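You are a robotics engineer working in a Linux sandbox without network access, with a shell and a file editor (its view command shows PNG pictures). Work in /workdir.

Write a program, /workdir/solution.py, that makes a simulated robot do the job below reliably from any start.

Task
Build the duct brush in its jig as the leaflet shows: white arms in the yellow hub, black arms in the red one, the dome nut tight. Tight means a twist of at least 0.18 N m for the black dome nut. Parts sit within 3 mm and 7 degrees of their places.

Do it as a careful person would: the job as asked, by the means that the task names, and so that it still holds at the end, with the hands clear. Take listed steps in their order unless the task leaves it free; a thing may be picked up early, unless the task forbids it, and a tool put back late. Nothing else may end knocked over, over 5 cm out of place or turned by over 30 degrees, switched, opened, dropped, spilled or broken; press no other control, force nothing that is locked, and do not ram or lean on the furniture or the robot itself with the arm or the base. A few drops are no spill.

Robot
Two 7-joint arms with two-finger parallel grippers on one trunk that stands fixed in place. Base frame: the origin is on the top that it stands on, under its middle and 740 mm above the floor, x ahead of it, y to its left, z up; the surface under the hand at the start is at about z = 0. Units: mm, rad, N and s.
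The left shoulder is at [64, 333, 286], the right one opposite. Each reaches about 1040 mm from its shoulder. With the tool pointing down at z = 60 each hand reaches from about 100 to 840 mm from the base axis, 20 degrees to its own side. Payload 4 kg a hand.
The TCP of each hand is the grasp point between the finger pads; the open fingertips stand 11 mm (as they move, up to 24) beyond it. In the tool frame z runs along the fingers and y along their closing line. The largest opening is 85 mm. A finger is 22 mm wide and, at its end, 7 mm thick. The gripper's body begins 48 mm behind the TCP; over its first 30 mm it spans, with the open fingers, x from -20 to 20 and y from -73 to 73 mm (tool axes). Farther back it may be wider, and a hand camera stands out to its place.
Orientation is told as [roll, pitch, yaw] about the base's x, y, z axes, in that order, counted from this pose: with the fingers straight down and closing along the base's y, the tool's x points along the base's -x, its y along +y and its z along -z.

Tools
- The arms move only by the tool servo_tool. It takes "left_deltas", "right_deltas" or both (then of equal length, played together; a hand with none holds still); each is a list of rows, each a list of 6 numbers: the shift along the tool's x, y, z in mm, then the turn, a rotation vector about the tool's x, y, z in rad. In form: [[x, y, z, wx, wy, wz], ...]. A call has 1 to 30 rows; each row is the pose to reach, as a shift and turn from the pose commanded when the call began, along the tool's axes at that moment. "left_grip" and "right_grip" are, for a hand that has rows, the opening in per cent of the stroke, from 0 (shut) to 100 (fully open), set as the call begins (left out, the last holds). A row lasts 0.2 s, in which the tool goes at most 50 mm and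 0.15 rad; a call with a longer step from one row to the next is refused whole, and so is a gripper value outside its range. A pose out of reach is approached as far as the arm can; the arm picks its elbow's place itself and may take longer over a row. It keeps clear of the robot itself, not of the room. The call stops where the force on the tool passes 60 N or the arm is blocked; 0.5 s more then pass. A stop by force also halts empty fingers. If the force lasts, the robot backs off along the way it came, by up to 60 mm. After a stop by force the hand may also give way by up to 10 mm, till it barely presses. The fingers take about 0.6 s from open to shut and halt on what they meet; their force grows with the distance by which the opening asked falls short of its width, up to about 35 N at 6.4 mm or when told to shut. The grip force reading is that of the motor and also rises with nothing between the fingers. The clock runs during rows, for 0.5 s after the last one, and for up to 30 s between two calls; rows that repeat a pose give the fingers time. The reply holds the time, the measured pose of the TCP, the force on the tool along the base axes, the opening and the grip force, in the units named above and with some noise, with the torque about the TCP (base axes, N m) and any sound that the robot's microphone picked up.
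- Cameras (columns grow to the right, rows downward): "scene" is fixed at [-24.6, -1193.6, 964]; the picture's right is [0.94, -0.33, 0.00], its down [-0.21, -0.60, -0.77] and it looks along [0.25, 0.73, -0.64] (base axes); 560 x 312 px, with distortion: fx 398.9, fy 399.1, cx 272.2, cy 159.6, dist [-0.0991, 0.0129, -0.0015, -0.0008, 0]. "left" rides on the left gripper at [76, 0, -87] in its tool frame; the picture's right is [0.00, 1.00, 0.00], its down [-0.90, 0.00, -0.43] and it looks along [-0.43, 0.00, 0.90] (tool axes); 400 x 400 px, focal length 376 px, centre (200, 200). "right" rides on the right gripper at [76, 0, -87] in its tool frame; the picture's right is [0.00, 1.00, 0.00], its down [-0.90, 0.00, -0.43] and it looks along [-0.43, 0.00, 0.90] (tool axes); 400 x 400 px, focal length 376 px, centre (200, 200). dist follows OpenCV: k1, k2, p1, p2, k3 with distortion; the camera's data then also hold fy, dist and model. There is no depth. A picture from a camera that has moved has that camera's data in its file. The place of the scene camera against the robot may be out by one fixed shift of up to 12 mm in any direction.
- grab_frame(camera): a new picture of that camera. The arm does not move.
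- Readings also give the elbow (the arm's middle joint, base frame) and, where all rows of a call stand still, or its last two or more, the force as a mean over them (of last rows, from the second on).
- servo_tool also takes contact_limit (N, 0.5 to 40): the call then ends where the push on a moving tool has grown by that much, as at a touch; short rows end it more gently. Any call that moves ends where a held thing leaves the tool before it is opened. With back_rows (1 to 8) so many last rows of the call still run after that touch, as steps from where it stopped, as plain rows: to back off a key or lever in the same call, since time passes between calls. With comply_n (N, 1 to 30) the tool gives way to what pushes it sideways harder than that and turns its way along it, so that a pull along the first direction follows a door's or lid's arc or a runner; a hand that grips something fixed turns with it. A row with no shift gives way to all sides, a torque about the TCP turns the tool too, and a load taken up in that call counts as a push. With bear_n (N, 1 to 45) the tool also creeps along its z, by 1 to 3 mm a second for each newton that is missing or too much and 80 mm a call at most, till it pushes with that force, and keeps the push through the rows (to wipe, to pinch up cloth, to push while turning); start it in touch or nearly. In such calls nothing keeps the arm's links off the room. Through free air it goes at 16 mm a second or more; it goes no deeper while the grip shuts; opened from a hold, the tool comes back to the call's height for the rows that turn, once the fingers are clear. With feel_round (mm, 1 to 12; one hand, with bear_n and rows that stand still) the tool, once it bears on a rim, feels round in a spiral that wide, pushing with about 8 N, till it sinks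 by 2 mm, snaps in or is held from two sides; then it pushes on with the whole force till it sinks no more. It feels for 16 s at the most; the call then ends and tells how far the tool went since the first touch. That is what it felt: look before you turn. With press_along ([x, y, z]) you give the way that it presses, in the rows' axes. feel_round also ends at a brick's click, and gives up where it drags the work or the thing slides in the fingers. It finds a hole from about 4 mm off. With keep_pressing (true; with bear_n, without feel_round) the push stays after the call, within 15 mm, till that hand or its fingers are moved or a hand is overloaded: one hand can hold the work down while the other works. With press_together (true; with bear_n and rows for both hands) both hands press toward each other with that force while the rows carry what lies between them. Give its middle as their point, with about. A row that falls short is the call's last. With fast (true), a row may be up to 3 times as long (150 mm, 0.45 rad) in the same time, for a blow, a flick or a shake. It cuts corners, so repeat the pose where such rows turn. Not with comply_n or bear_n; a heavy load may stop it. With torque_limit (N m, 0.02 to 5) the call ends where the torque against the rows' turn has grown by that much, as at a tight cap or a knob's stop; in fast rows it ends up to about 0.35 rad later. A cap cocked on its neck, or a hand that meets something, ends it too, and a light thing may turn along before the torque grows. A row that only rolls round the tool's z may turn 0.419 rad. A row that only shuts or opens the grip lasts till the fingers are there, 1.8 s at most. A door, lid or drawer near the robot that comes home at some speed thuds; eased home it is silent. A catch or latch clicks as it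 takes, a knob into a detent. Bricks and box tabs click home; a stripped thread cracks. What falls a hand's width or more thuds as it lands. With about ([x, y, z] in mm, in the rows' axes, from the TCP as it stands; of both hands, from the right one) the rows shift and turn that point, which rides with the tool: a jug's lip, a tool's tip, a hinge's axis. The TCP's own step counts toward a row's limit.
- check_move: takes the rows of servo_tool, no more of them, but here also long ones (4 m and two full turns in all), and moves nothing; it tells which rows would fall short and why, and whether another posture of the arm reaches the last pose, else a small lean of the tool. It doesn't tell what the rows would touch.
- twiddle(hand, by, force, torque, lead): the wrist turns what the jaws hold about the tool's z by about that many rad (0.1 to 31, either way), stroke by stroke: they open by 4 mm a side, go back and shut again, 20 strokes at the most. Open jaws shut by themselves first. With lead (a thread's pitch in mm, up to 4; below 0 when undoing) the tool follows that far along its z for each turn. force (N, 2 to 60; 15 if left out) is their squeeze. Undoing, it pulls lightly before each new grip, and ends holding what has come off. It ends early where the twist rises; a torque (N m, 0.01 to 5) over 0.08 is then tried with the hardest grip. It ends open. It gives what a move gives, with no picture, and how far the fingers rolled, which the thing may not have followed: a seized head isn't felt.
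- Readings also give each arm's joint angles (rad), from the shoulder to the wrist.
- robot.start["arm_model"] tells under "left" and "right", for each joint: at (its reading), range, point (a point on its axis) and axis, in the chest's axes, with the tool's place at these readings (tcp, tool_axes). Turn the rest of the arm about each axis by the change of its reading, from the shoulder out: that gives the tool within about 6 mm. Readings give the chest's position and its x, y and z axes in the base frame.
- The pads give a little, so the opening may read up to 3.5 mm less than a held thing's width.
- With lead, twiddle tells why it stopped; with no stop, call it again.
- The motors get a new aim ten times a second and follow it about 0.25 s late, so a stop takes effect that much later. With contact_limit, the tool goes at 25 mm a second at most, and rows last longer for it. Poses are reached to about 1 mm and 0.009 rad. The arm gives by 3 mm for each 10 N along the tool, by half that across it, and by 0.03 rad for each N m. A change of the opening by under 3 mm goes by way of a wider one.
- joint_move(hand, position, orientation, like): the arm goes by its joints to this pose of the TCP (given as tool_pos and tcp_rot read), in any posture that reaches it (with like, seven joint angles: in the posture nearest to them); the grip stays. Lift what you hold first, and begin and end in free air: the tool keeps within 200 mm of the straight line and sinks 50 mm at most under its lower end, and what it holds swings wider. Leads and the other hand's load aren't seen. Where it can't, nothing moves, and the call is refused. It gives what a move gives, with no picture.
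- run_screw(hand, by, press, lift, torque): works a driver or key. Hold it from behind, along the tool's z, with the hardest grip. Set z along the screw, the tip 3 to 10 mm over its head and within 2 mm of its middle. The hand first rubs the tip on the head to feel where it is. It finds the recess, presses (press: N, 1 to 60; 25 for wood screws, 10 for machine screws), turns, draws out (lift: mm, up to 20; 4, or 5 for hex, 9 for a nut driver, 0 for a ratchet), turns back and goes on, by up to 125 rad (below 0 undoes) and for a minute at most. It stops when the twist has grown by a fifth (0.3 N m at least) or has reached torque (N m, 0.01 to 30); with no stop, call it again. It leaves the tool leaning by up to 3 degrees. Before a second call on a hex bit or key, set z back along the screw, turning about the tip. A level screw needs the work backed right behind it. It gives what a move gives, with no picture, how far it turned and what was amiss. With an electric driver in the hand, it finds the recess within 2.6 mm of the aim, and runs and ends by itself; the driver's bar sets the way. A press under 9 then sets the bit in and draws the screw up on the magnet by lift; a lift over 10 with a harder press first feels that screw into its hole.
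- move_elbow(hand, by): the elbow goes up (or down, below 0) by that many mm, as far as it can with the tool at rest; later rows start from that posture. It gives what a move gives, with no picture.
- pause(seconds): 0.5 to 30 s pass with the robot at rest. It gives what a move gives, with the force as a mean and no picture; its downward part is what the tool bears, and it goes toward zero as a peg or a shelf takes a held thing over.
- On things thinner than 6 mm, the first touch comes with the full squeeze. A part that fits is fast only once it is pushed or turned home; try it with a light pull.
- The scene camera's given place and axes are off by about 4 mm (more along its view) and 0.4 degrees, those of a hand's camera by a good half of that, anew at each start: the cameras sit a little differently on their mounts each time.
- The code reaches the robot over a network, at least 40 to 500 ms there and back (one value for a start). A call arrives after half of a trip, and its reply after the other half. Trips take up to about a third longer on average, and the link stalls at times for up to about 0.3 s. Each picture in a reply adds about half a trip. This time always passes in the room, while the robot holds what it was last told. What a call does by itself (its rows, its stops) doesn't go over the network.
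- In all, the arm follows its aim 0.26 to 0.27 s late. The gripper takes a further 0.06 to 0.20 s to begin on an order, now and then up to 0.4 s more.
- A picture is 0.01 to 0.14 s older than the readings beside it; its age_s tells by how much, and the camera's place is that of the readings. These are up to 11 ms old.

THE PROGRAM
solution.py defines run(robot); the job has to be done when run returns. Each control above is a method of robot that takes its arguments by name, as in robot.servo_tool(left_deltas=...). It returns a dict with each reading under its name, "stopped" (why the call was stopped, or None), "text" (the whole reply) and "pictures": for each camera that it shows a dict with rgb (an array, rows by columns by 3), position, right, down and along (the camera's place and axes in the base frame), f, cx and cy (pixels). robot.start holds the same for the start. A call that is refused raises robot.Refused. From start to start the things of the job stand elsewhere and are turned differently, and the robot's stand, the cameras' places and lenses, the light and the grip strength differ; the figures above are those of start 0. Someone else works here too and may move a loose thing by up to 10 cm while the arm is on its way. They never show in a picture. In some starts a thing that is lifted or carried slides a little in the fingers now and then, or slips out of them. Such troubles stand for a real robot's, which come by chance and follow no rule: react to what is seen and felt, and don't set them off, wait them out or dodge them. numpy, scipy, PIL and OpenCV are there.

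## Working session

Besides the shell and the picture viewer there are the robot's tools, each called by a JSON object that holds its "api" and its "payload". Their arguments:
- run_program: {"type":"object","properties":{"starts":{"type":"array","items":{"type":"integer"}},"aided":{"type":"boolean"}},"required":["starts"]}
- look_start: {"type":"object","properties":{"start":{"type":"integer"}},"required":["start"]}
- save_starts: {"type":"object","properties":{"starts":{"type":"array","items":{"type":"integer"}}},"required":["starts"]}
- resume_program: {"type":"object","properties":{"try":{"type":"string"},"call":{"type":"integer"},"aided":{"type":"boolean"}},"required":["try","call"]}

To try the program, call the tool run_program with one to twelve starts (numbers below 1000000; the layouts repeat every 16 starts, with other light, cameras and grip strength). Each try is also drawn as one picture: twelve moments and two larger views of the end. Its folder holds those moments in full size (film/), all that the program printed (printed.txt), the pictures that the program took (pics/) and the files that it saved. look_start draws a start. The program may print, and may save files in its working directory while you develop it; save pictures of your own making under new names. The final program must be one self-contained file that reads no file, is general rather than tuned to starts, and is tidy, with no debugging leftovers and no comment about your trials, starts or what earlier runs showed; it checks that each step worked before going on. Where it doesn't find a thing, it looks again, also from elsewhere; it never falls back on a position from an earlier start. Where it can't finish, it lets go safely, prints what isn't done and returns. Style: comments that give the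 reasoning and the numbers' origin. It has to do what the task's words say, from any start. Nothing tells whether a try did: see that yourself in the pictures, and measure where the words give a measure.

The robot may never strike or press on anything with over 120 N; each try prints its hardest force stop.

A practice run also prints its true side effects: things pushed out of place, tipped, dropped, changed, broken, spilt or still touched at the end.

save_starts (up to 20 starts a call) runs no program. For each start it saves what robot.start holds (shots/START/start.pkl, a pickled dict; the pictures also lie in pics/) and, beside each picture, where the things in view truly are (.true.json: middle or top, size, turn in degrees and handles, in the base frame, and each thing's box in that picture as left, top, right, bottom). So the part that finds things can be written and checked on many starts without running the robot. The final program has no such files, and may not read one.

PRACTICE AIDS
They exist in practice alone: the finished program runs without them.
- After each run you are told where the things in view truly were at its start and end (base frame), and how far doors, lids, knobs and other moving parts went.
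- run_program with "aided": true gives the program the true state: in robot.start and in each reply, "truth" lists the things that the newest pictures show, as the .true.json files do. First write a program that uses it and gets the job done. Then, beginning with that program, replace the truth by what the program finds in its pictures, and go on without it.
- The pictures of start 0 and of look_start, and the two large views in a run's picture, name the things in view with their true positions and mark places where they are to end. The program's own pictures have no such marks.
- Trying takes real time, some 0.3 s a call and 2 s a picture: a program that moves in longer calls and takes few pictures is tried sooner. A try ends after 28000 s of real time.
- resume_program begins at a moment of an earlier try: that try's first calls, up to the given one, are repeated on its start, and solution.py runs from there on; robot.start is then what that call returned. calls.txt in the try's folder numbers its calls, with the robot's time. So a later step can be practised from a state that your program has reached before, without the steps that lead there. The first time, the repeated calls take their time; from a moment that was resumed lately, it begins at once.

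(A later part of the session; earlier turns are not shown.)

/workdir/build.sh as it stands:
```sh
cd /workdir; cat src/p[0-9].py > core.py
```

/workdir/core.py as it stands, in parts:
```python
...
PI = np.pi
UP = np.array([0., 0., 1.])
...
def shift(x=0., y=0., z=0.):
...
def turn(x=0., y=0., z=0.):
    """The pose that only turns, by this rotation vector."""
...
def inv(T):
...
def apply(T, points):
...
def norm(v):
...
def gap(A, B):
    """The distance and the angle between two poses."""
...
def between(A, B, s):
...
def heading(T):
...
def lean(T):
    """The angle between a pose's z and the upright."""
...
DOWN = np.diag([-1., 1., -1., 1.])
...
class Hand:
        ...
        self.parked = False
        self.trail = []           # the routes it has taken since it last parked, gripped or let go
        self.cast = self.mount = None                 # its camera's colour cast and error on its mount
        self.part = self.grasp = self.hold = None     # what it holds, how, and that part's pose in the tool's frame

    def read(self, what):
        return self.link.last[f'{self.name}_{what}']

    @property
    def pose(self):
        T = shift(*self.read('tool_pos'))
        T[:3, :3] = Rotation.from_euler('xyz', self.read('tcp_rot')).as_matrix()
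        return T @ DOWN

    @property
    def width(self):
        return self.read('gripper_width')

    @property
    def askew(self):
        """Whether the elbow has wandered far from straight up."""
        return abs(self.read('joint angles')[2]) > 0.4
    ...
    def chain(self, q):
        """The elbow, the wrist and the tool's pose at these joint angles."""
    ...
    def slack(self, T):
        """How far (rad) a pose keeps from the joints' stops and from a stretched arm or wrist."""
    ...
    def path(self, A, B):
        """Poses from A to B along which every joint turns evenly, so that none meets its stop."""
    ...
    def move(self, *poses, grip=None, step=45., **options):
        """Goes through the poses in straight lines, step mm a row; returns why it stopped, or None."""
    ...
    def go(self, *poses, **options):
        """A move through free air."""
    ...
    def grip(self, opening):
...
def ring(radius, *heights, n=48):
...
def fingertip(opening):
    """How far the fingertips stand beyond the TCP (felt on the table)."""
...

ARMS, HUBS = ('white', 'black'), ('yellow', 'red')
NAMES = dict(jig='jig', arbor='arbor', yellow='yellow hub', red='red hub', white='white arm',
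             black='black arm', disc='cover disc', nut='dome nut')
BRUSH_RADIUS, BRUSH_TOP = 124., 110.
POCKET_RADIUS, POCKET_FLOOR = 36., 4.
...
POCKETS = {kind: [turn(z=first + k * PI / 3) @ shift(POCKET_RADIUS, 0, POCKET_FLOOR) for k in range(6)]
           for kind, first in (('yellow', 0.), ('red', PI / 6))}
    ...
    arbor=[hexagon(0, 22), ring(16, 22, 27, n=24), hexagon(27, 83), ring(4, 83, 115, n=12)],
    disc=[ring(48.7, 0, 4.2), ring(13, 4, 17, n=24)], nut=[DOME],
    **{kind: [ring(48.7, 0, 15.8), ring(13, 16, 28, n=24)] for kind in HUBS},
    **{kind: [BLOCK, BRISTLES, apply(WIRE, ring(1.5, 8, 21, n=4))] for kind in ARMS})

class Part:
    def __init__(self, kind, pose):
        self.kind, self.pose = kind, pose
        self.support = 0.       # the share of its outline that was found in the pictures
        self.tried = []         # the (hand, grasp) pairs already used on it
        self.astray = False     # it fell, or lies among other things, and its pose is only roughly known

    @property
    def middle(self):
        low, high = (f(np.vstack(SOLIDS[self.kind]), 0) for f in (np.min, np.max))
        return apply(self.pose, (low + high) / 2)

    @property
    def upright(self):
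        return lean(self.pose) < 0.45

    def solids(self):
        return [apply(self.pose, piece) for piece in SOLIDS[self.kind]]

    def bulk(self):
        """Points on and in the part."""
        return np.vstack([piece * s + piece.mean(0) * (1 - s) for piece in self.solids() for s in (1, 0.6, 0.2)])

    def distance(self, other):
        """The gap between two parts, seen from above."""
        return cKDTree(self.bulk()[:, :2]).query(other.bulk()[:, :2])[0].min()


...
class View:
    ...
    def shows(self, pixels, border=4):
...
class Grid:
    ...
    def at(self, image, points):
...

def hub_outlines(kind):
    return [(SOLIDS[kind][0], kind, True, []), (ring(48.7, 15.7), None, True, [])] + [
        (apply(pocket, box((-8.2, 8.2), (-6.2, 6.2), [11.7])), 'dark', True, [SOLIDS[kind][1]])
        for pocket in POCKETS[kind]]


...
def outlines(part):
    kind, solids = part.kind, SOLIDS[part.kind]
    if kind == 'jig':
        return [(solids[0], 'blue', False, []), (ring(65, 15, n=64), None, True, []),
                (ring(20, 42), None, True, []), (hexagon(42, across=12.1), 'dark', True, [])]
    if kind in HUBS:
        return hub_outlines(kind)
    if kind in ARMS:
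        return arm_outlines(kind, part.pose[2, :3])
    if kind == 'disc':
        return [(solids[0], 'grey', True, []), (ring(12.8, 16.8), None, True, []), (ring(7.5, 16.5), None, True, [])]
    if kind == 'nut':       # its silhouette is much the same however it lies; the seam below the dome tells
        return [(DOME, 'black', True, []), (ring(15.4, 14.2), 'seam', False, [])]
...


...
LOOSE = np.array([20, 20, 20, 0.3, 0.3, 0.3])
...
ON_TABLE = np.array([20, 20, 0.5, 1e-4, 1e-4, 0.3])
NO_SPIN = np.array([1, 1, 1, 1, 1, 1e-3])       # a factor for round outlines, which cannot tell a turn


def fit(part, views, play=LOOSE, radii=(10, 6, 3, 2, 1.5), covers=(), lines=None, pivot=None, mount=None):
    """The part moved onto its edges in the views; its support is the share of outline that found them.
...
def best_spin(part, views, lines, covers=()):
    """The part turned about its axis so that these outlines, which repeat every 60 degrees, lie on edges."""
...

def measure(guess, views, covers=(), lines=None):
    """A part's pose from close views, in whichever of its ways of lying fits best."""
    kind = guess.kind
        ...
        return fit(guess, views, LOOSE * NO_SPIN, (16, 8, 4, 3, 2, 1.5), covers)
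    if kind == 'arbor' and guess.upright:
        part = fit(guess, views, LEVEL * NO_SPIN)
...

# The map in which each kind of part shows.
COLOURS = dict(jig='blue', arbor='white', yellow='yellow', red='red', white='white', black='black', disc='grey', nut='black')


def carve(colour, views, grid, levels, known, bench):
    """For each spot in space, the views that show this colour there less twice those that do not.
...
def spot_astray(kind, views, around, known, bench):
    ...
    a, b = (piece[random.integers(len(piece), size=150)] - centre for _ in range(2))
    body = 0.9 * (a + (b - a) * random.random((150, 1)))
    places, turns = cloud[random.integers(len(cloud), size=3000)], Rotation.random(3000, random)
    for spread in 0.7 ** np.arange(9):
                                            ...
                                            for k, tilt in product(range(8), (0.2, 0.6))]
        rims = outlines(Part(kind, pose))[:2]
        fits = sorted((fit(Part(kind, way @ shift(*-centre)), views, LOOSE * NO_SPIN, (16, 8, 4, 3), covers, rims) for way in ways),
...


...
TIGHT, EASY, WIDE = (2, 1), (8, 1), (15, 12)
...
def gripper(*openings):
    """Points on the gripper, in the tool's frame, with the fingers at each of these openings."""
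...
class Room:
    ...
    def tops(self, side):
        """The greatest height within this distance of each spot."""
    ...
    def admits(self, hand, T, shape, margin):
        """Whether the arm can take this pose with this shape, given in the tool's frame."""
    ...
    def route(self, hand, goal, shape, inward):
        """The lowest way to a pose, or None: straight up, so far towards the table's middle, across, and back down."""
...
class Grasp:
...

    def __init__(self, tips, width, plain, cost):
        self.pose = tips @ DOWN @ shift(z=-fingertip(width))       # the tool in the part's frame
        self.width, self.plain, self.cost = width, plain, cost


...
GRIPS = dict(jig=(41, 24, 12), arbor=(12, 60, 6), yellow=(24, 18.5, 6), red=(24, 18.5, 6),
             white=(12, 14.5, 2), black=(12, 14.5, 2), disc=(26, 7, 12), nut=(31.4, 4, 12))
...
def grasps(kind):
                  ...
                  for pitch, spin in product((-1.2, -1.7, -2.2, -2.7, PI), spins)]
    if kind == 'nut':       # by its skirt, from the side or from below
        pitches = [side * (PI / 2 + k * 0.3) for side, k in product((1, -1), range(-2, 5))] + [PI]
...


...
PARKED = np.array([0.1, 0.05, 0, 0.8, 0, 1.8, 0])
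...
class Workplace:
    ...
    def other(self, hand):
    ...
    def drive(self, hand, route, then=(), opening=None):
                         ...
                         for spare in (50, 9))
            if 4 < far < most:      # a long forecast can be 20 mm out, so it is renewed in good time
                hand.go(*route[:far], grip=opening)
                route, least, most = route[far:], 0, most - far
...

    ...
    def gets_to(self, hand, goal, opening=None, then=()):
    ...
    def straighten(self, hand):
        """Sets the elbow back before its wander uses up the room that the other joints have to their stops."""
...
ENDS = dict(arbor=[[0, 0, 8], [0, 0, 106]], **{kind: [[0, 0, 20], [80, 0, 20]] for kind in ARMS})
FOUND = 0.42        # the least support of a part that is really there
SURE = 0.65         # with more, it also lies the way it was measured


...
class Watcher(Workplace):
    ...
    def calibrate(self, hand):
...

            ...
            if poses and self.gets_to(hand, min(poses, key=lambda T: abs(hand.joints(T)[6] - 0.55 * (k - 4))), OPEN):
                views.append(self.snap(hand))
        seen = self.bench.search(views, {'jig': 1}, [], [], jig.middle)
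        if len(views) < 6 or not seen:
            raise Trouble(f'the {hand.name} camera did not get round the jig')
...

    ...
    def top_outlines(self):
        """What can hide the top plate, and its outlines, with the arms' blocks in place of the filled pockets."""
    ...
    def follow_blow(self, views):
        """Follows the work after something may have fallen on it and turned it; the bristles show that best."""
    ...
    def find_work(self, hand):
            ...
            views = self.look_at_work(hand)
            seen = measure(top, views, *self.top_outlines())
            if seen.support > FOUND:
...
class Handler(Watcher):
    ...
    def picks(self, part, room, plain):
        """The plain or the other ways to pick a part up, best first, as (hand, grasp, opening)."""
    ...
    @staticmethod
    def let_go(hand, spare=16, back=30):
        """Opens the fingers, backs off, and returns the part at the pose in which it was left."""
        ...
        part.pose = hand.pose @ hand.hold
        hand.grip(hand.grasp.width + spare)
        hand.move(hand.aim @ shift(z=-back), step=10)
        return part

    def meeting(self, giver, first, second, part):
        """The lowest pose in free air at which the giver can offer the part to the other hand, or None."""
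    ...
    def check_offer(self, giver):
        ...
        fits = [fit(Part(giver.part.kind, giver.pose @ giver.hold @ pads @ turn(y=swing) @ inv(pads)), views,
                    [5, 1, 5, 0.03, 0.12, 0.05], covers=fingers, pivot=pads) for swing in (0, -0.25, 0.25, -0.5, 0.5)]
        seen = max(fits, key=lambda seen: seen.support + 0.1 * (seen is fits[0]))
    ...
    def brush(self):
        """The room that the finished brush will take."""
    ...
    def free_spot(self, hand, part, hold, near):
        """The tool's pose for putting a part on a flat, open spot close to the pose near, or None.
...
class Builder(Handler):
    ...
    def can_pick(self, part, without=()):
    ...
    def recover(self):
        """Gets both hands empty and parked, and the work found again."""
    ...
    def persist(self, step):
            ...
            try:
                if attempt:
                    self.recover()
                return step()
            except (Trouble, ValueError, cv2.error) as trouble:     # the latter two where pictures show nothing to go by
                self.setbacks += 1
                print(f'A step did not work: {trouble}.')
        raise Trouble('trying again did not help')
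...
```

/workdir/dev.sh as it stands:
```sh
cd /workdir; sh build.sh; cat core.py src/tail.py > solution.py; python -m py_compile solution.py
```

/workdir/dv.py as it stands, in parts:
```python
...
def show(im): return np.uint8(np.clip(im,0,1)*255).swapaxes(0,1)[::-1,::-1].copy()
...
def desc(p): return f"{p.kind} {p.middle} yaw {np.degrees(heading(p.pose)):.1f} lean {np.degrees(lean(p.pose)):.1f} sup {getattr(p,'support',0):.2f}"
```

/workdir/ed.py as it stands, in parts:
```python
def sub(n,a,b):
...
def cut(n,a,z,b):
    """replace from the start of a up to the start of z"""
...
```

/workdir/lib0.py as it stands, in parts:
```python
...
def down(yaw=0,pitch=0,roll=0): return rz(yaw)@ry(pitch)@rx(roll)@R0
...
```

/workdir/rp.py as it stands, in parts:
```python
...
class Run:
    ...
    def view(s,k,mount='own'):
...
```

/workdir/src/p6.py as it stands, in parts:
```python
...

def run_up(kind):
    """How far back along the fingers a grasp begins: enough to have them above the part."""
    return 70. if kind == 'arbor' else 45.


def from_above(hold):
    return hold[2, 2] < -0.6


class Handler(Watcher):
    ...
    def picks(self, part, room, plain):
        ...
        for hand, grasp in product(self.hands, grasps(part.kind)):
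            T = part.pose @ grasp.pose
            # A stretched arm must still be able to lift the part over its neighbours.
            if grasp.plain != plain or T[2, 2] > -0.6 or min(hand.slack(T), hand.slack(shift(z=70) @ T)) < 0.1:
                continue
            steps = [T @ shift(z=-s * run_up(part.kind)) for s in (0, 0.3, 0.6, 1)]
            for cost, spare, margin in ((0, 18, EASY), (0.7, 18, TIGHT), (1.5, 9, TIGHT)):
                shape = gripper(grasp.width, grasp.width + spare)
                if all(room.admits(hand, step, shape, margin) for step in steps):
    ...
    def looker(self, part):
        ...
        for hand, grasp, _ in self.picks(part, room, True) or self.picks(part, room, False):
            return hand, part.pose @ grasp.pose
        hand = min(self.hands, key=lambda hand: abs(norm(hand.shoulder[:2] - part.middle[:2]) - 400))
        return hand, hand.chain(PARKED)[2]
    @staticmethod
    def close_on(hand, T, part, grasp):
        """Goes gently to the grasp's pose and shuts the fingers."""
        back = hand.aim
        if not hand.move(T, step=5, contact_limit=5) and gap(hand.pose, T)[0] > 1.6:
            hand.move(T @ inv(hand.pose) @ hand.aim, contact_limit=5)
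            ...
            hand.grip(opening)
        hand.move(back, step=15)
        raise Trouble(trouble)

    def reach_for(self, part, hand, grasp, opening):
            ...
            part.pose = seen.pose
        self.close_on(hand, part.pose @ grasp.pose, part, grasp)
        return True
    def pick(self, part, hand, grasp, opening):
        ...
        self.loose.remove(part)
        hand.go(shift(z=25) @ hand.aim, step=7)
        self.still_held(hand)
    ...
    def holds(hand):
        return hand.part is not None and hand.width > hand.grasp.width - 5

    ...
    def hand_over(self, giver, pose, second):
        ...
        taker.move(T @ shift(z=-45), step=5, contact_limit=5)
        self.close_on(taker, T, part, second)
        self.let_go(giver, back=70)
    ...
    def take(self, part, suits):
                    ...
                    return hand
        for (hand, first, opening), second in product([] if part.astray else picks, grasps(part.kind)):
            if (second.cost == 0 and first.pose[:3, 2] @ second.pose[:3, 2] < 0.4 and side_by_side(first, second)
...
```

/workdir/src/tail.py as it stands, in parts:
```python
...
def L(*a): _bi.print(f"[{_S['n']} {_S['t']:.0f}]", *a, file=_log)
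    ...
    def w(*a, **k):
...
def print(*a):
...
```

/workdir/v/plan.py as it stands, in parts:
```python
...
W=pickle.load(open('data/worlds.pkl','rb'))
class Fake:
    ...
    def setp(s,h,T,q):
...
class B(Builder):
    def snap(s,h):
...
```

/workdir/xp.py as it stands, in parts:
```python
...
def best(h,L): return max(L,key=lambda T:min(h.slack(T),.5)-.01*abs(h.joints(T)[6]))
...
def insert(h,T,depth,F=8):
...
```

View /workdir/v/o.png

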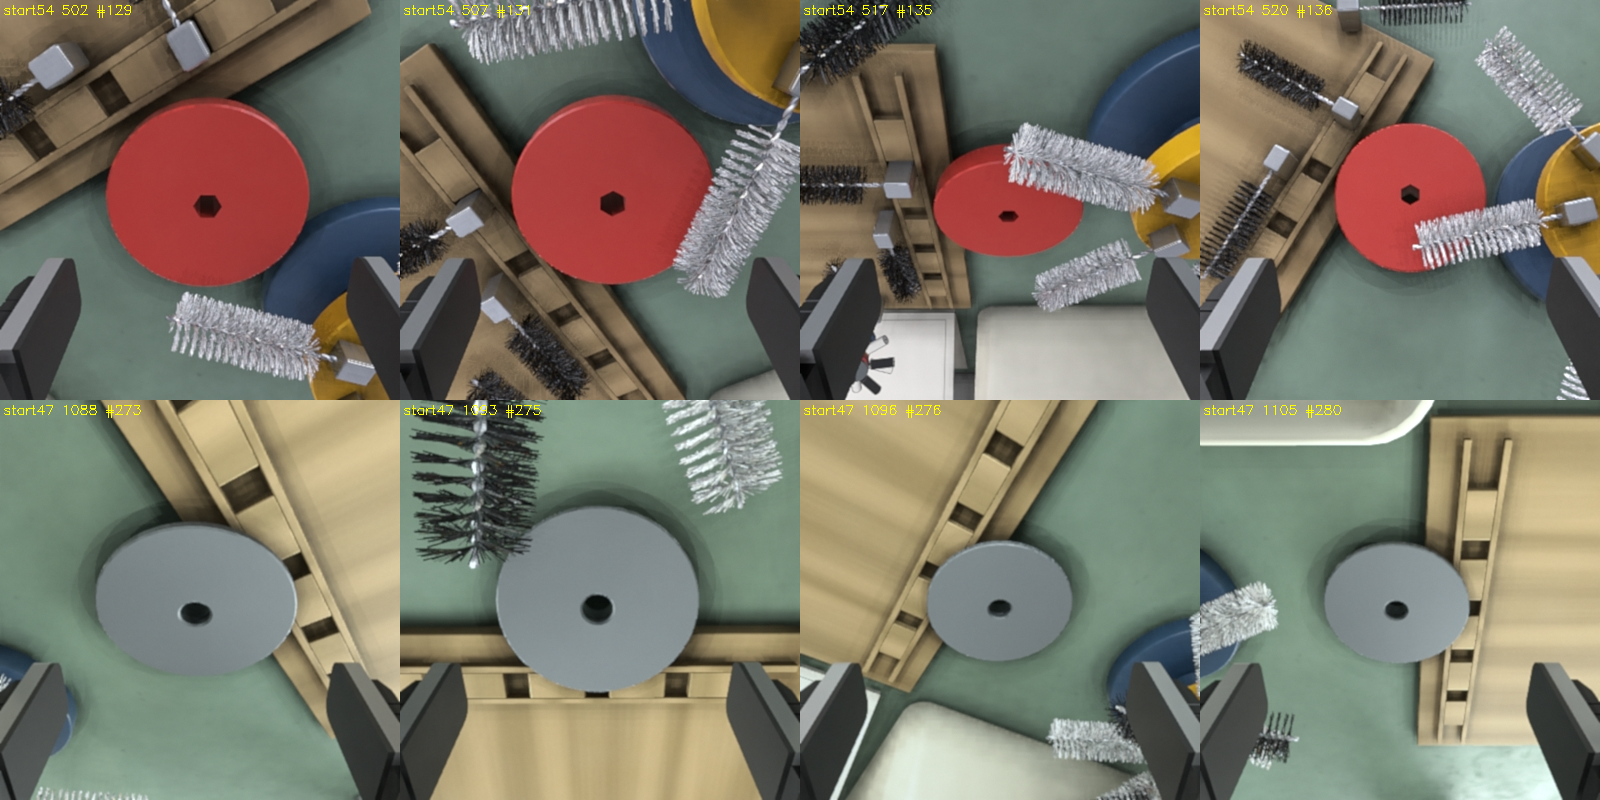

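```bash
cd /workdir && cat ed.py && python - <<'E'
from ed import *
# ---- shapes
sub(2,"ARMS, HUBS = ('white', 'black'), ('yellow', 'red')\n","ARMS, HUBS = ('white', 'black'), ('yellow', 'red')\nPLATES = dict(yellow=15.8, red=15.8, disc=4.2)      # their thickness\nPLATE_RADIUS = 48.7\n")
sub(2,"disc=[ring(48.7, 0, 4.2), ring(13, 4, 17, n=24)]","disc=[ring(PLATE_RADIUS, 0, PLATES['disc']), ring(13, 4, 17, n=24)]")
sub(2,"[ring(48.7, 0, 15.8), ring(13, 16, 28, n=24)]","[ring(PLATE_RADIUS, 0, PLATES[kind]), ring(13, 16, 28, n=24)]")
sub(2,"""    def solids(self):
        return [apply""","""    @property
    def upside_down(self):
        return lean(self.pose) > 2

    def solids(self):
        return [apply""")
sub(2,"""class Part:
    def __init__""","""def turned_over(kind):
    \"\"\"The pose that leaves a plate where it is, with its boss on the other side.\"\"\"
    return shift(z=PLATES[kind]) @ turn(x=PI)


class Part:
    def __init__""")
# ---- outlines
sub(3,"(ring(48.7, 15.7), None, True, [])]","(ring(PLATE_RADIUS, 15.7), None, True, [])]")
sub(3,"""    if kind in HUBS:
        return hub_outlines(kind)
""","""    if kind in PLATES and part.upside_down:     # the underside is plain but for the bore
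        return [(solids[0], COLOURS[kind], True, []), (ring(PLATE_RADIUS, 0.1), None, True, []),
                (ring(7.5 if kind == 'disc' else 6.4, 0.1), None, True, [])]
    if kind in HUBS:
        return hub_outlines(kind)
""")
sub(3,"""# The map in which each kind of part shows.
COLOURS = dict(jig='blue', arbor='white', yellow='yellow', red='red', white='white', black='black', disc='grey', nut='black')


""","")
sub(3,"""def hub_outlines(kind):""","""# The map in which each kind of part shows.
COLOURS = dict(jig='blue', arbor='white', yellow='yellow', red='red', white='white', black='black', disc='grey', nut='black')


def hub_outlines(kind):""")
cut(3,'def measure(guess, views, covers=(), lines=None):',"    if kind == 'arbor' and guess.upright:",'''def measure_round(guess, views, covers=(), lines=None):
    """The pose of the jig or of a plate: first by its round outlines, then by its socket or pockets, if any show."""
    if guess.kind == 'disc' or guess.upside_down:
        part = fit(guess, views, LOOSE * NO_SPIN, (16, 8, 4, 3, 2, 1.5), covers)
        if part.upside_down:    # these outlines fit the rim of an upright plate too, so they count for less
            part.support *= 0.8 * (part.bulk()[:, 2].min() > -3)
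        return part
    lines, play = lines or outlines(guess), ON_TABLE if guess.kind == 'jig' else LOOSE
    keyed = 3 if guess.kind == 'jig' else 2
    part = fit(guess, views, play * NO_SPIN, (16, 8, 4, 3), covers, lines[:keyed])
    return fit(best_spin(part, views, lines[keyed:], covers), views, play, (5, 3, 2, 1.5), covers, lines)


def measure(guess, views, covers=()):
    """A loose part's pose from close views, in whichever of its ways of lying fits best."""
    kind = guess.kind
    if kind in PLATES:
        fits = [measure_round(guess, views, covers)]
        if fits[0].support < SURE:
            fits.append(measure_round(Part(kind, fits[0].pose @ turned_over(kind)), views, covers))
        return max(fits, key=lambda part: part.support)
''')
sub(3,"rims = outlines(Part(kind, pose))[:2]","rims = outlines(Part(kind, shift()))[:2]")
sub(3,"NO_SPIN = np.array([1, 1, 1, 1, 1, 1e-3])       # a factor for round outlines, which cannot tell a turn\n",
"""NO_SPIN = np.array([1, 1, 1, 1, 1, 1e-3])       # a factor for round outlines, which cannot tell a turn
FOUND = 0.42        # the least support of a part that is really there
SURE = 0.65         # with more, it also lies the way it was measured
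""")
sub(5,"""FOUND = 0.42        # the least support of a part that is really there
SURE = 0.65         # with more, it also lies the way it was measured
""","")
sub(5,"seen = measure(top, views, *self.top_outlines())","seen = measure_round(top, views, *self.top_outlines())")
sub(3,"""    body = 0.9 * (a + (b - a) * random.random((150, 1)))
""","""    # Black bristles are so sparse at their ends that only their core shows.
    body = (a + (b - a) * random.random((150, 1))) * ([0.9, 0.6, 0.6] if kind == 'black' else 0.9)
""")
E
sh build.sh; grep -n "measure(" core.py; grep -n "^def\|^class" src/tail.py | head -30
```

```text
def sub(n,a,b):
    f=f'/workdir/src/p{n}.py';s=open(f).read();assert s.count(a)==1,(f,s.count(a),a);open(f,'w').write(s.replace(a,b))
def cut(n,a,z,b):
    """replace from the start of a up to the start of z"""
    f=f'/workdir/src/p{n}.py';s=open(f).read();assert s.count(a)==1,(f,s.count(a),a);i=s.index(a);j=s.index(z,i+1) if z else len(s);open(f,'w').write(s[:i]+b+s[j:])
814:def measure(guess, views, covers=()):
901:        return measure(Part(kind, shift(*pose[:3, 3] - centre)), views, covers)
912:        return max((measure(part, views, covers) for part in fits[-4:]), key=lambda part: part.support)
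1419:            measured = measure(seen[0], views) if centred else seen[0]
1421:                measured = measure(seen[0], views + self.look(hand, targets, near, earlier=views))
1510:                    spin = wrap(heading(measure(self.built[1], views).pose) - heading(self.built[1].pose), PI / 3)
9:def L(*a): _bi.print(f"[{_S['n']} {_S['t']:.0f}]", *a, file=_log)
10:def _who(k=2):
17:def _desc(p): return f"{p.kind} {p.middle} yaw {np.degrees(heading(p.pose)):.1f} lean {np.degrees(lean(p.pose)):.1f} sup {p.support:.2f}"
18:def _kind(n):
21:def _truth(p):
27:def _call(self, tool, **k):
52:def _wrap(owner, name, after, before=None):
62:def _fit_after(r, part, views, *a, **k):
74:def _snap(s, step, *a):
82:def _save():
86:def _tinit(self, *a):
91:def _resume(robot, folder, n):
101:def run(robot):
111:def _near(p):
116:def _astray_after(r, kind, views, around, known, bench):
124:def print(*a):
```

```bash
cd /workdir && cat > v/ud.py <<'E'
import sys;sys.path.insert(0,'/workdir')
from rp import *
for name,kind,xy,pairs in (('023_start54','red',(330,-80),[(129,130),(131,132),(133,134),(135,136)]),('023_start47','disc',(390,-298),[(273,274),(275,276),(279,280)])):
    R=Run(name)
    for p in pairs:
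        print(desc(measure(Part(kind,shift(*xy)),[R.view(k) for k in p])))
E
python v/ud.py; timeout 560 python v/hunts.py 023_start44 023_start45 023_start46 023_start52 023_start57 2>&1 | cut -c1-220
```

```text
red [329.97 -80.1   14.12] yaw -22.4 lean 179.1 sup 0.57
red [329.44 -80.07  14.23] yaw -27.2 lean 178.7 sup 0.52
red [329.81 -80.1   14.28] yaw -1.9 lean 179.2 sup 0.57
red [329.76 -79.79  13.75] yaw 19.6 lean 179.8 sup 0.61
disc [ 389.68 -296.01    8.98] yaw -0.0 lean 178.2 sup 0.53
disc [ 389.17 -295.51    9.08] yaw 0.0 lean 177.4 sup 0.58
disc [ 389.68 -295.71    8.57] yaw -0.0 lean 177.0 sup 0.57
023_start44 0 232 5 around [240. 101.] score 2.84 arbor [245.46  86.09  31.  ] yaw -150.9 lean 78.9 sup 0.76 | true ([244.0, 87.0, 31.0], 12.0, 79) 0.6s
023_start44 1 294 7 around [245.  86.] score 2.88 arbor [245.64  85.91  31.69] yaw -159.8 lean 79.1 sup 0.74 | true ([244.0, 87.0, 31.0], 12.0, 79) 1.1s
023_start44 2 790 5 around [ 489. -366.] score 2.87 black [ 447.25 -464.48   54.58] yaw 115.0 lean 89.6 sup 0.85 | true ([446.0, -463.0, 57.0], -137.0, 90) 4.0s
023_start44 3 912 5 around [ 315. -188.] score 2.92 disc [ 341.54 -321.19   19.78] yaw 108.0 lean 13.5 sup 0.97 | true None 6.6s
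023_start45 0 206 7 around [ 397. -140.] score 1.84 white [253.9   22.63  26.3 ] yaw -10.3 lean 109.6 sup 0.63 | true ([258.0, 21.0, 26.0], 94.0, 13) 2.6s
023_start45 1 228 7 around [254.  23.] score 2.91 white [256.43  20.81  25.7 ] yaw 92.7 lean 19.0 sup 0.87 | true ([258.0, 21.0, 26.0], 94.0, 13) 3.2s
023_start45 2 416 5 around [340.  79.] score 2.98 white [324.38  85.43  54.17] yaw 78.6 lean 90.8 sup 0.76 | true ([325.0, 85.0, 57.0], 48.0, 90) 2.6s
023_start45 3 445 7 around [324.  85.] score 2.98 white [325.53  84.61  53.59] yaw 124.5 lean 90.3 sup 0.76 | true ([325.0, 85.0, 57.0], 48.0, 90) 3.4s
023_start45 4 670 5 around [ 317. -141.] score 0.51 None | true ([369.0, -335.0, 31.0], -73.0, 90) 0.6s
023_start45 5 906 5 around [ 326. -100.] score 0.37 None | true ([307.0, -284.0, 19.0], -99.0, 168) 0.7s
023_start45 6 1072 5 around [ 284. -166.] score 1.92 nut [227.52 -78.8   15.31] yaw 13.3 lean 102.2 sup 0.94 | true None 9.0s
023_start45 7 1504 4 around [641.  80.] score 2.20 black [512.69 235.97  14.72] yaw -74.3 lean 163.7 sup 0.68 | true ([522.0, 211.0, 16.0], 109.0, 90) 4.4s
023_start45 8 1518 5 around [516. 237.] score 2.79 black [523.07 210.13  15.69] yaw 109.2 lean 96.4 sup 0.93 | true ([522.0, 211.0, 16.0], 109.0, 90) 5.3s
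023_start45 9 1550 5 around [523. 210.] score 2.74 black [522.83 210.36  15.02] yaw 108.1 lean 87.4 sup 0.96 | true ([522.0, 211.0, 16.0], 109.0, 90) 5.5s
023_start45 10 1576 5 around [523. 210.] score 2.78 black [522.77 210.13  15.06] yaw 108.8 lean 86.4 sup 0.95 | true ([522.0, 211.0, 16.0], 109.0, 90) 5.3s
023_start45 11 1601 5 around [523. 210.] score 2.83 black [522.65 210.05  14.93] yaw 108.6 lean 84.8 sup 0.92 | true ([522.0, 211.0, 16.0], 109.0, 90) 5.4s
023_start45 12 1633 5 around [523. 210.] score 2.72 black [523.01 210.2   14.83] yaw 109.1 lean 95.0 sup 0.92 | true ([522.0, 211.0, 16.0], 109.0, 90) 5.5s
023_start46 0 576 7 around [380. 199.] score 0.80 black [214.37 174.55  14.84] yaw 147.8 lean 111.0 sup 0.43 | true ([215.0, 170.0, 19.0], 149.0, 168) 5.4s
023_start46 1 768 7 around [412. 127.] score 1.60 black [433.38 -31.86  31.13] yaw -76.4 lean 92.2 sup 0.66 | true ([436.0, -34.0, 29.0], -76.0, 90) 5.3s
023_start52 0 713 5 around [ 340. -179.] score 2.87 red [ 294.03 -266.04   49.27] yaw 4.6 lean 60.0 sup 0.87 | true ([294.0, -265.0, 49.0], 5.0, 60) 11.6s
023_start52 1 824 5 around [ 372. -179.] score 1.58 black [ 353.51 -277.87   19.68] yaw 137.9 lean 146.7 sup 0.59 | true ([356.0, -274.0, 16.0], 134.0, 90) 3.4s
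023_start52 2 1177 7 around [ 394. -141.] score 0.41 None | true ([397.0, -378.0, 25.0], 161.0, 90) 0.4s
023_start52 3 1284 5 around [ 333. -183.] score 2.36 disc [ 422.07 -287.66   16.09] yaw 2.6 lean 8.6 sup 0.96 | true None 5.1s
023_start57 0 702 6 around [373.   2.] score 2.12 black [229.45 -68.3   14.39] yaw -145.7 lean 62.3 sup 0.55 | true ([229.0, -69.0, 16.0], -142.0, 90) 5.6s
023_start57 1 719 6 around [209. -82.] score 1.90 black [230.66 -66.75  15.43] yaw -143.1 lean 85.3 sup 0.70 | true ([229.0, -69.0, 16.0], -142.0, 90) 5.5s
023_start57 2 829 6 around [311.  67.] score 2.85 nut [398.81 178.9   16.39] yaw -57.3 lean 169.7 sup 0.64 | true None 8.9s
023_start57 3 849 7 around [399. 179.] score 2.93 nut [398.68 178.96  16.16] yaw -60.7 lean 170.3 sup 0.59 | true None 9.2s
```

```bash
cd /workdir && python - <<'E'
from ed import *
sub(3,"[0.9, 0.6, 0.6]","[0.9, 0.7, 0.7]")
sub(3,"part.support *= 0.8 *","part.support *= 0.9 *")
# ---- grasps
sub(4,'''    def __init__(self, tips, width, plain, cost):
        self.pose = tips @ DOWN @ shift(z=-fingertip(width))       # the tool in the part's frame
        self.width, self.plain, self.cost = width, plain, cost
''','''    # The extra cost, the fingers' spare opening and the room to keep, from an easy place to a tight one.
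    clearances = (0, 18, EASY), (0.7, 18, TIGHT), (1.5, 9, TIGHT)

    def __init__(self, tips, width, plain, cost):
        self.pose = tips @ DOWN @ shift(z=-fingertip(width))       # the tool in the part's frame
        self.width, self.plain, self.cost = width, plain, cost

    def way_in(self, part):
        """The tool's poses, from where the fingers are still above the part to where they shut."""
        T = part.pose @ self.pose
        return [T @ shift(z=-run_up(part.kind)), T]

    def way_out(self, T):
        """The pose to which the part is first lifted."""
        return shift(z=25) @ T


class RimGrasp(Grasp):
    """For a plate that has fallen on its boss or leans steeply; it is too wide to be gripped across.

    One finger goes under the rim, through the 12 mm gap that the boss leaves, and tips the plate up till it
    lies along that finger. At this slope the knuckles just clear the table, and the tip gets 8 mm in.
    """
    SLOPE = 0.72
    clearances = (0, 18, (6, -1)), (1, 18, (2, -1))     # the table itself is found by touch

    def __init__(self, kind, azimuth, roll):
        tips = turn(z=azimuth) @ shift(PLATE_RADIUS - 9, 0, PLATES[kind] / 2) @ turn(y=PI / 2) @ turn(z=roll)
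        super().__init__(tips, PLATES[kind], False, 2.)
        self.spin = turn(z=azimuth)

    def way_in(self, part):
        # This frame lies in the middle of the plate's lower face, with z up and x towards the hand.
        frame = self.spin @ (turned_over(part.kind) if part.pose[2, 2] < 0 else shift())
        face, tool = part.pose @ frame, inv(frame) @ self.pose
        tilt = max(0, self.SLOPE - np.arcsin(face[2, 0]))
        about_near, about_far = (shift(x) @ turn(y=-tilt) @ shift(-x) for x in (PLATE_RADIUS, -PLATE_RADIUS))
        # Opened, the lower finger stands 9 mm lower; it has to touch the rim only where the gap is that narrow.
        under = face @ about_near @ shift(z=9 * min(1, 0.3 + tilt)) @ tool
        beside = shift(*face[:3, 0] * 14) @ under
        return [beside @ shift(z=-45), beside, under, face @ about_far @ shift(x=-4) @ tool]

    def way_out(self, T):
        return T @ shift(z=-75)

    def way_down(self, T):
        """From the pose T, with the far rim on the table: the poses that let the near rim down and leave it."""
        back = -T[:3, 2] * [1, 1, 0] / np.cos(self.SLOPE)
        return [shift(*back * far - 44 * UP) @ T for far in (17, 35)]


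def run_up(kind):
    """How far back along the fingers a grasp begins: enough to have them above the part."""
    return 70. if kind == 'arbor' else 45.
''')
sub(6,'''def run_up(kind):
    """How far back along the fingers a grasp begins: enough to have them above the part."""
    return 70. if kind == 'arbor' else 45.


def from_above(hold):
    return hold[2, 2] < -0.6
''','''def stands_up(grasp):
    """Whether a part held like this can be put down the right way up."""
    return grasp.pose[2, 2] < -0.6 or isinstance(grasp, RimGrasp)
''')
sub(4,'''    if kind == 'nut':       # by its skirt''','''    if kind in PLATES:
        found += [RimGrasp(kind, k * PI / 12, roll) for k, roll in product(range(24), (PI / 2, -PI / 2))]
    if kind == 'nut':       # by its skirt''')
cut(6,"            T = part.pose @ grasp.pose\n            # A stretched arm","                shape = gripper(grasp.width, grasp.width + spare)",
'''            if grasp.plain != plain or isinstance(grasp, RimGrasp) and lean(part.pose) < 1:
                continue
            *way, T = grasp.way_in(part)
            # A stretched arm must still be able to lift the part over its neighbours.
            if T[2, 2] > -0.6 or min(hand.slack(T), hand.slack(shift(z=70) @ T)) < 0.1:
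                continue
            steps = [T] + [between(A, B, s) for A, B in zip(way, [*way[1:], T]) for s in (0, 0.4, 0.7)]
            for cost, spare, margin in grasp.clearances:
''')
sub(6,"            return hand, part.pose @ grasp.pose\n","            return hand, grasp.way_in(part)[-1]\n")
cut(6,"    def close_on(hand, T, part, grasp):","        if not hand.move(T, step=5",'''    def close_on(hand, way, part, grasp):
        """Goes gently along the way to the grasp's pose and shuts the fingers."""
        *way, T = way
        back, rise = [hand.aim], 0
        for pose in way:        # where it touches the table, it goes on just above that
            if hand.move(shift(z=rise) @ pose, step=4, contact_limit=4):
                rise = np.clip(hand.pose[2, 3] + 1 - pose[2, 3], rise, 5)
            back.insert(0, shift(z=1) @ hand.aim)
''')
sub(6,"        hand.move(back, step=15)\n","        hand.move(*back, step=15)\n")
sub(6,'''        T = part.pose @ grasp.pose
        part.tried.append((hand, grasp))
        if not self.gets_to(hand, T @ shift(z=-run_up(part.kind)), opening, [T]):
''','''        start, *way = grasp.way_in(part)
        part.tried.append((hand, grasp))
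        if not self.gets_to(hand, start, opening, way):
''')
sub(6,"        self.close_on(hand, part.pose @ grasp.pose, part, grasp)","        self.close_on(hand, grasp.way_in(part)[1:], part, grasp)")
sub(6,"        hand.go(shift(z=25) @ hand.aim, step=7)","        hand.go(grasp.way_out(hand.aim), step=7)")
sub(6,"hand.width > hand.grasp.width - 5","hand.width > max(1.5, hand.grasp.width - 5)")
sub(6,"        self.close_on(taker, T, part, second)","        self.close_on(taker, [T], part, second)")
sub(6,"        for (hand, first, opening), second in product([] if part.astray else picks, grasps(part.kind)):",
"""        # Handing over takes a part whose pose is known well; of a plate on its boss the turn is not.
        for (hand, first, opening), second in product([] if part.astray or part.kind in PLATES else picks, grasps(part.kind)):""")
E
grep -n "HAND OVER" -B6 runs/02[013]*/log.txt | grep -E "close_on (left|right) (red|yellow|disc)" | head; grep -n "def free_spot" -A62 src/p6.py
```

```text
195:    def free_spot(self, hand, part, hold, near):
196-        """The tool's pose for putting a part on a flat, open spot close to the pose near, or None.
197-
198-        Held from above, the part is stood up; else it is laid down as it hangs from a hand that points down.
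199-        Stood there, it can be picked up with a plain grasp, even once the brush is finished.
200-        """
201-        # The flat disc hardly shows among the heights, so all parts are taken to be taller.
202-        others = [piece + 20 * UP for other in self.loose if other is not part for piece in other.solids()]
203-        room, grid = self.room([part], [self.brush(), *others]), self.bench.grid
204-        centred = shift(*-Part(part.kind, shift()).middle[:2])
205-        rest = Part(part.kind, shift() if from_above(hold) else turn(z=-heading(DOWN @ hold)) @ DOWN @ hold)
206-        rest = shift(*-rest.middle[:2], -rest.bulk()[:, 2].min()) @ rest.pose
207-        ground = ndimage.binary_erosion(self.bench.open, iterations=14) & (grid.xy[..., 0] > 170)
208-        spots = grid.xy[::10, ::10][(ground & (room.tops(34) < 10))[::10, ::10]]
209-        ways = [(norm(xy - near[:2, 3]) + 30 * abs(wrap(k * PI / 6 - heading(near))), xy, k)
210-                for xy, k in product(spots, range(12))]
211-        for _, xy, k in sorted(ways, key=lambda way: way[0]):
212-            level = grid.at(room.height, xy)
213-            spot = shift(*xy, level) @ turn(z=k * PI / 6)
214-            there, T = Part(part.kind, spot @ centred), spot @ rest @ inv(hold)
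215-            if hand.slack(T) < 0.25:
216-                continue
217-            under = Part(part.kind, spot @ rest).bulk()
218-            if (grid.at(ground, under).all() and grid.at(room.tops(30), under).max() < level + 10
219-                    and grid.at(room.height, under).min() == level == grid.at(room.tops(6), under).max()
220-                    and room.admits(hand, shift(z=4) @ T, gripper(round(GRIPS[part.kind][0]), 45), (8, 0))
221-                    and all(any(taker.slack(there.pose @ grasp.pose) > 0.25 and grasp.pose[0, 0] * way > 0
222-                                for taker, grasp, _ in self.picks(there, room, True)) for way in (1, -1))):
223-                return T
224-        return None
225-
226-    def put_down(self, hand):
227-        """Puts the held part on a free spot."""
228-        part = hand.part
229-        T = self.free_spot(hand, part, hand.hold, hand.pose @ hand.hold)
230-        if T is None:
231-            raise Trouble(f'there is no free spot for the {NAMES[part.kind]}')
232-        self.travel(hand, shift(z=25) @ T)
233-        self.still_held(hand)
234-        hand.move(shift(z=-12) @ T, step=4, contact_limit=4)
235-        self.loose.append(self.let_go(hand, back=run_up(part.kind)))
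236-        part.tried.clear()
237-
238-    def set_aside(self, part):
239-        """Stands a part on a free spot, or at least lays it there."""
240-        for stand in (True, False):
241-            hand = self.take(part, lambda hand, grasp: from_above(inv(grasp.pose)) == stand
242-                             and self.free_spot(hand, part, inv(grasp.pose), part.pose) is not None)
243-            if hand:
244-                return self.put_down(hand)
245-        part.astray = True
246-        raise Trouble(f'no hand can get at the {NAMES[part.kind]}')
```

```bash
cd /workdir && python - <<'E'
from ed import *
sub(6,'''def stands_up(grasp):
    """Whether a part held like this can be put down the right way up."""
    return grasp.pose[2, 2] < -0.6 or isinstance(grasp, RimGrasp)


''','')
sub(4,'''        self.width, self.plain, self.cost = width, plain, cost

''','''        self.width, self.plain, self.cost = width, plain, cost
        self.stands_up = self.pose[2, 2] < -0.6                    # whether it can put the part down the right way up

''')
sub(4,'''        return shift(z=25) @ T

''','''        return shift(z=25) @ T

    def rest(self, hold):
        """How the part is turned when put down: stood up, or else as it hangs from a hand that points down."""
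        return shift() if self.stands_up else turn(z=-heading(DOWN @ hold)) @ DOWN @ hold

    def way_down(self, T):
        """The poses that the opened hand goes through from the pose T, where the part has touched down."""
        return []

''')
sub(4,"        self.spin = turn(z=azimuth)\n","        self.spin, self.stands_up = turn(z=azimuth), True\n")
sub(4,'''    def way_down(self, T):
        """From the pose T, with the far rim on the table: the poses that let the near rim down and leave it."""
        back =''','''    def rest(self, hold):
        return turn(y=-self.SLOPE) @ inv(self.spin)

    def way_down(self, T):
        # The far rim stands on the table; the near one is let down on its arc to 12 mm, and then left.
        back =''')
cut(6,"    def free_spot(self, hand, part, hold, near):","        rest = shift(*-rest.middle[:2]",'''    def free_spot(self, hand, part, grasp, hold, near):
        """The tool's pose for putting a part on a flat, open spot close to the pose near, or None.

        Stood there, it can be picked up with a plain grasp, even once the brush is finished.
        """
        others = [other for other in self.loose if other is not part]
        # The flat disc hardly shows among the heights, so all parts are taken to be taller. A stray one needs elbow room.
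        pieces = ([piece + 20 * UP for other in others for piece in other.solids()]
                  + [ring(110, 40) + [*other.middle[:2], 0] for other in others if other.astray])
        room, grid = self.room([part], [self.brush(), *pieces]), self.bench.grid
        centred, rest = shift(*-Part(part.kind, shift()).middle[:2]), Part(part.kind, grasp.rest(hold))
''')
sub(6,"""                    and room.admits(hand, shift(z=4) @ T, gripper(round(GRIPS[part.kind][0]), 45), (8, 0))
                    and all(any(taker.slack(there.pose @ grasp.pose) > 0.25 and grasp.pose[0, 0] * way > 0
                                for taker, grasp, _ in self.picks(there, room, True)) for way in (1, -1))):""",
"""                    and all(room.admits(hand, shift(z=4) @ pose, gripper(grasp.width, grasp.width + 18), (10, 0))
                            for pose in [T, *grasp.way_down(T)])
                    and all(any(taker.slack(there.pose @ plain.pose) > 0.25 and plain.pose[0, 0] * way > 0
                                for taker, plain, _ in self.picks(there, room, True)) for way in (1, -1))):""")
sub(6,"T = self.free_spot(hand, part, hand.hold, hand.pose @ hand.hold)","T = self.free_spot(hand, part, hand.grasp, hand.hold, hand.pose @ hand.hold)")
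sub(6,"""from_above(inv(grasp.pose)) == stand
                             and self.free_spot(hand, part, inv(grasp.pose), part.pose) is not None)""","""grasp.stands_up == stand
                             and self.free_spot(hand, part, grasp, inv(grasp.pose), part.pose) is not None)""")
sub(6,"""        hand.grip(hand.grasp.width + spare)
""","""        hand.grip(hand.grasp.width + spare)
        for pose in hand.grasp.way_down(hand.aim):      # where it touches the table, it goes on just above that
            if hand.move(pose, step=4, contact_limit=4):
                hand.move(shift(*pose[:2, 3] - hand.pose[:2, 3], 1.5) @ hand.aim, step=4, contact_limit=4)
""")
sub(6,"def let_go(hand, spare=16, back=30):","def let_go(hand, spare=18, back=30):")
E
grep -n "let_go(" src/*.py; grep -n "close_on" src/tail.py v/plan.py
```

```text
src/p6.py:91:                self.let_go(hand)
src/p6.py:113:    def let_go(hand, spare=18, back=30):
src/p6.py:168:        self.let_go(giver, back=70)
src/p6.py:234:        self.loose.append(self.let_go(hand, back=run_up(part.kind)))
src/p7.py:87:                self.let_go(hand)
src/p7.py:284:        self.loose.append(self.let_go(hand, spare=9))
src/p7.py:341:                    self.loose.append(self.let_go(hand, back=70))
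src/tail.py:70:_wrap(Handler, 'close_on', None, lambda h, T, p, g: L(' close_on', h.name, p.kind, 'cost', round(g.cost, 1), 'slack %.2f' % h.slack(T), 'tilt %.0f' % np.degrees(np.arccos(-T[2, 2]))))
v/plan.py:46:    def close_on(s,h,T,p,g):
v/plan.py:47:        s.link.robot.w=g.width;Builder.close_on(h,T,p,g)
```

```bash
cd /workdir && python - <<'E'
from ed import *
sub(6,"def let_go(hand, spare=18, back=30):","def let_go(hand, spare=16, back=30):")
sub(5,"""            if 4 < far < most:      # a long forecast can be 20 mm out, so it is renewed in good time
""","""            # A long forecast can be far out, so it is renewed in good time, and before a long way down.
            if len(route) > 1 and gap(*route[-2:])[0] > 120:
                far = min(far, most - 1)
            if 4 < far < most:
""")
sub(5,"""                        views.append(self.snap(hand))
            self.follow_blow(views)""","""                        views.append(self.snap(hand))
                        self.straighten(hand)
            self.follow_blow(views)""")
sub(7,"""                if attempt:
                    self.recover()
""","""                if attempt:
                    self.recover()
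                # After two failures, other parts may not lie where they were seen either.
                if attempt == 2 and not any(part.astray for part in self.loose):
                    self.listed = np.inf
""")
sub(6,"for swing in (0, -0.25, 0.25, -0.5, 0.5)]","for swing in sorted(np.arange(-6, 7) / 8, key=abs)]")
s=open('src/tail.py').read()
s=s.replace("""lambda h, T, p, g: L(' close_on', h.name, p.kind, 'cost', round(g.cost, 1), 'slack %.2f' % h.slack(T), 'tilt %.0f' % np.degrees(np.arccos(-T[2, 2])))""","""lambda h, T, p, g: L(' close_on', h.name, p.kind, type(g).__name__, 'cost', round(g.cost, 1), 'slack %.2f' % h.slack(T[-1]), 'tilt %.0f' % np.degrees(np.arccos(-T[-1][2, 2])), [P[:3, 3] for P in T])""")
open('src/tail.py','w').write(s)
E
sh dev.sh; (python v/plan.py 0 1 2 3 4 5 6 7 > v/pa.txt 2>&1 & python v/plan.py 8 9 10 11 12 13 14 15 > v/pb.txt 2>&1; wait); cut -c1-70 v/pa.txt v/pb.txt; grep -c FAIL v/pa.txt v/pb.txt
```

```text
0 cpu 39 sim 1088 wall 97 j3 1.6 swings 12 lim 0.06 Lwhi*1.0 >aside[48
1 cpu 33 sim 1089 wall 163 j3 1.1 swings 15 lim 0.06 Larb Lyel*0.3 >as
2 cpu 26 sim 1005 wall 196 j3 1.7 swings 6 lim 0.14 Rwhi*0.6 >aside[ 3
3 cpu 36 sim 1002 wall 96 j3 1.6 swings 13 lim 0.07 Rwhi*1.0 >aside[58
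4 cpu 29 sim 1043 wall 80 j3 1.3 swings 8 lim 0.09 Ljig JIG->[ 378,-17
5 cpu 35 sim 1083 wall 263 j3 1.1 swings 11 lim 0.16 Lwhi*1.0 Rwhi >as
6 cpu 24 sim 1020 wall 193 j3 1.5 swings 13 lim 0.09 Rarb*1.8 Lyel*0.3
7 cpu 35 sim 1011 wall 193 j3 1.0 swings 15 lim 0.08 Ljig JIG->[382, 2
8 cpu 28 sim 1064 wall 184 j3 1.3 swings 9 lim 0.10 Ljig JIG->[ 376,-1
9 cpu 35 sim 1096 wall 138 j3 1.1 swings 13 lim 0.05 Rwhi*1.4 >aside[5
10 cpu 30 sim 939 wall 235 j3 1.2 swings 7 lim 0.11 Ljig JIG->[376, 38
11 cpu 25 sim 961 wall 250 j3 1.0 swings 8 lim 0.17 Lwhi*1.0 >aside[46
12 cpu 30 sim 973 wall 106 j3 1.5 swings 14 lim 0.09 Lbla*2.2 >aside[3
13 cpu 40 sim 1084 wall 102 j3 1.6 swings 13 lim 0.08 Rwhi*0.6 >aside[
14 cpu 26 sim 904 wall 186 j3 1.2 swings 5 lim 0.08 Larb Lyel Lwhi Rwh
15 cpu 36 sim 1035 wall 80 j3 1.0 swings 13 lim 0.11 Ljig JIG->[ 378,-
v/pa.txt:0
v/pb.txt:0
```

```bash
cd /workdir && cat > v/rim.py <<'E'
import sys;sys.path.insert(0,'/workdir')
src=open('v/plan.py').read().split("def fakefit")[0];exec(src)
from rp import Run
for name,call,kind,pose in (('023_start54',420,'red',shift(330,-80,28)@turn(x=PI)),('023_start47',1050,'disc',shift(389.5,-296,17.3)@turn(x=PI+.035))):
    R=Run(name);st=R.st
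    r=Fake(13);r.start=dict(st['start']);b=Builder(r);b.i=13;r.b=b;b.bench.__dict__.update(st['bench'])
    k=max(n for n in st['states'] if n<call);hs,d,loose,built=st['states'][k]
    b.built=[Part(*p) for p in built];b.loose=[Part(*p) for p in loose if p[0]!=kind]
    p=Part(kind,pose);b.loose.append(p)
    for h in b.hands:
        T=h.chain(PARKED)[2];b.link.last={**b.link.last,**r.setp(h,T,PARKED)};h.aim=T;h.parked=True
    t=time.time();P=b.picks(p,b.room([p]),False);print(name,k,len(P),time.time()-t)
    for h,g,o in P[:6]:
        W_=g.way_in(p);t=time.time();T=b.free_spot(h,p,g,inv(g.pose),p.pose)
        print(h.name,np.degrees(heading(g.spin)).round(),[w[:3,3].round(1).tolist() for w in W_],'low',[apply(w,gripper(o))[:,2].min().round(1) for w in W_],T is not None and (T[:3,3],[apply(w,gripper(g.width+16))[:,2].min().round(1) for w in g.way_down(T)],desc(Part(kind,T@inv(g.pose)))),'%.1f'%(time.time()-t))
E
python v/rim.py
```

```text
023_start54 397 0 0.2268810272216797
023_start47 1028 1 0.2132415771484375
left -165.0 [[291.9, -271.4, 61.7], [324.8, -279.2, 32.0], [338.3, -282.8, 31.9], [358.4, -290.1, 85.8]] low [np.float64(31.8), np.float64(2.2), np.float64(2.1), np.float64(56.0)] (array([425.24, 126.12,  85.31]), [np.float64(12.5), np.float64(12.5)], 'disc [380. 100.  48.] yaw -169.6 lean 41.3 sup 0.00') 0.7
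```

```bash
cd /workdir && cat >> v/rim.py <<'E'
    room=b.room([p])
    for g in [g for g in grasps(kind) if isinstance(g,RimGrasp)]:
        W_=g.way_in(p);sh=gripper(g.width,g.width+18)
        az=np.degrees(np.arctan2(*(W_[1][:2,3]-p.middle[:2])[::-1]))
        P=np.vstack([apply(w,sh) for w in W_]);d=P[:,2]-room.grid.at(room.tops(2),P)
        if d.min()>-12:print('  az %4.0f clear %5.1f at %s'%(az,d.min(),P[d.argmin()].round()),[round(min(h.slack(w) for w in W_),2) for h in b.hands])
    near=[o for o in b.loose+b.built[1:] if o is not p and o.distance(p)<70]
    print('near',[desc(o)[:30] for o in near],b.can_pick(p,near),b.can_pick(p,[o for o in near if o in b.loose]))
E
python v/rim.py
```

```text
023_start54 397 0 0.25960516929626465
near ['black [ 389.   -164.     23.75', 'black [ 298.   -181.     23.75', 'arbor [280.17  32.79  77.6 ] y', 'yellow [280.17  32.79  61.1 ] ', 'white [328.57 -24.5   65.86] y', 'white [353.99  46.06  65.86] y', 'white [254.75 -37.77  65.85] y'] True False
023_start47 1028 1 0.2235879898071289
left -165.0 [[291.9, -271.4, 61.7], [324.8, -279.2, 32.0], [338.3, -282.8, 31.9], [358.4, -290.1, 85.8]] low [np.float64(31.8), np.float64(2.2), np.float64(2.1), np.float64(56.0)] (array([425.24, 126.12,  85.31]), [np.float64(12.5), np.float64(12.5)], 'disc [380. 100.  48.] yaw -169.6 lean 41.3 sup 0.00') 0.9
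  az  166 clear   2.1 at [ 342. -294.    2.] [np.float64(0.59), np.float64(-1.39)]
  az  151 clear  -8.5 at [ 302. -201.   72.] [np.float64(0.38), np.float64(-0.51)]
near ['white [ 337.18 -179.29   65.75', 'white [ 411.29 -190.76   65.75', 'black [ 372.86 -194.98   93.75'] True True
```

```bash
cd /workdir && cat > v/rimstat.py <<'E'
import sys;sys.path.insert(0,'/workdir')
src=open('v/plan.py').read().split("def fakefit")[0];exec(src)
RimGrasp.SLOPE=float(sys.argv[1])
rng=np.random.default_rng(0);res=[]
for i in range(16):
    r=Fake(i);b=Builder(r);b.i=i;r.b=b;B=b.bench;B.height,B.table,B.open,B.walls,P=W[i];P=[Part(*p) for p in P]
    jig=[p for p in P if p.kind=='jig'][0]
    tall=ndimage.distance_transform_edt(B.height<40)*2;spots=B.grid.xy[tall>130]
    jig.pose=shift(*spots[norm(spots-jig.middle[:2]).argmin()])@turn(z=heading(jig.pose))
    hub=Part('yellow',jig.pose@shift(z=47));arb=Part('arbor',jig.pose@shift(z=20));arms=[Part('white',hub.pose@k) for k in POCKETS['yellow']]
    n=0
    while n<8:
        xy=(jig.pose@turn(z=rng.uniform(0,7))@shift(x=rng.uniform(116,200)))[:2,3]
        lv=B.grid.at(B.height,xy);p=Part('red',shift(*xy,lv+28)@turn(x=PI))
        if B.grid.at(B.height,p.bulk()).max()>lv+12 or lv>10 or not B.grid.at(B.open,xy):continue
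        n+=1;b.loose=[p];o=[]
        for built in([jig,arb,hub]+arms,[jig,arb,hub],[jig]):
            b.built=built;o.append(bool(b.picks(p,b.room([p]),False)))
        res.append(o)
print(sys.argv[1],np.mean(res,0))
E
python v/rimstat.py 0.72 & python v/rimstat.py 0.95; wait
```

```text
0.72 [0.86 1.   1.  ]
0.95 [0.82 0.99 1.  ]
```

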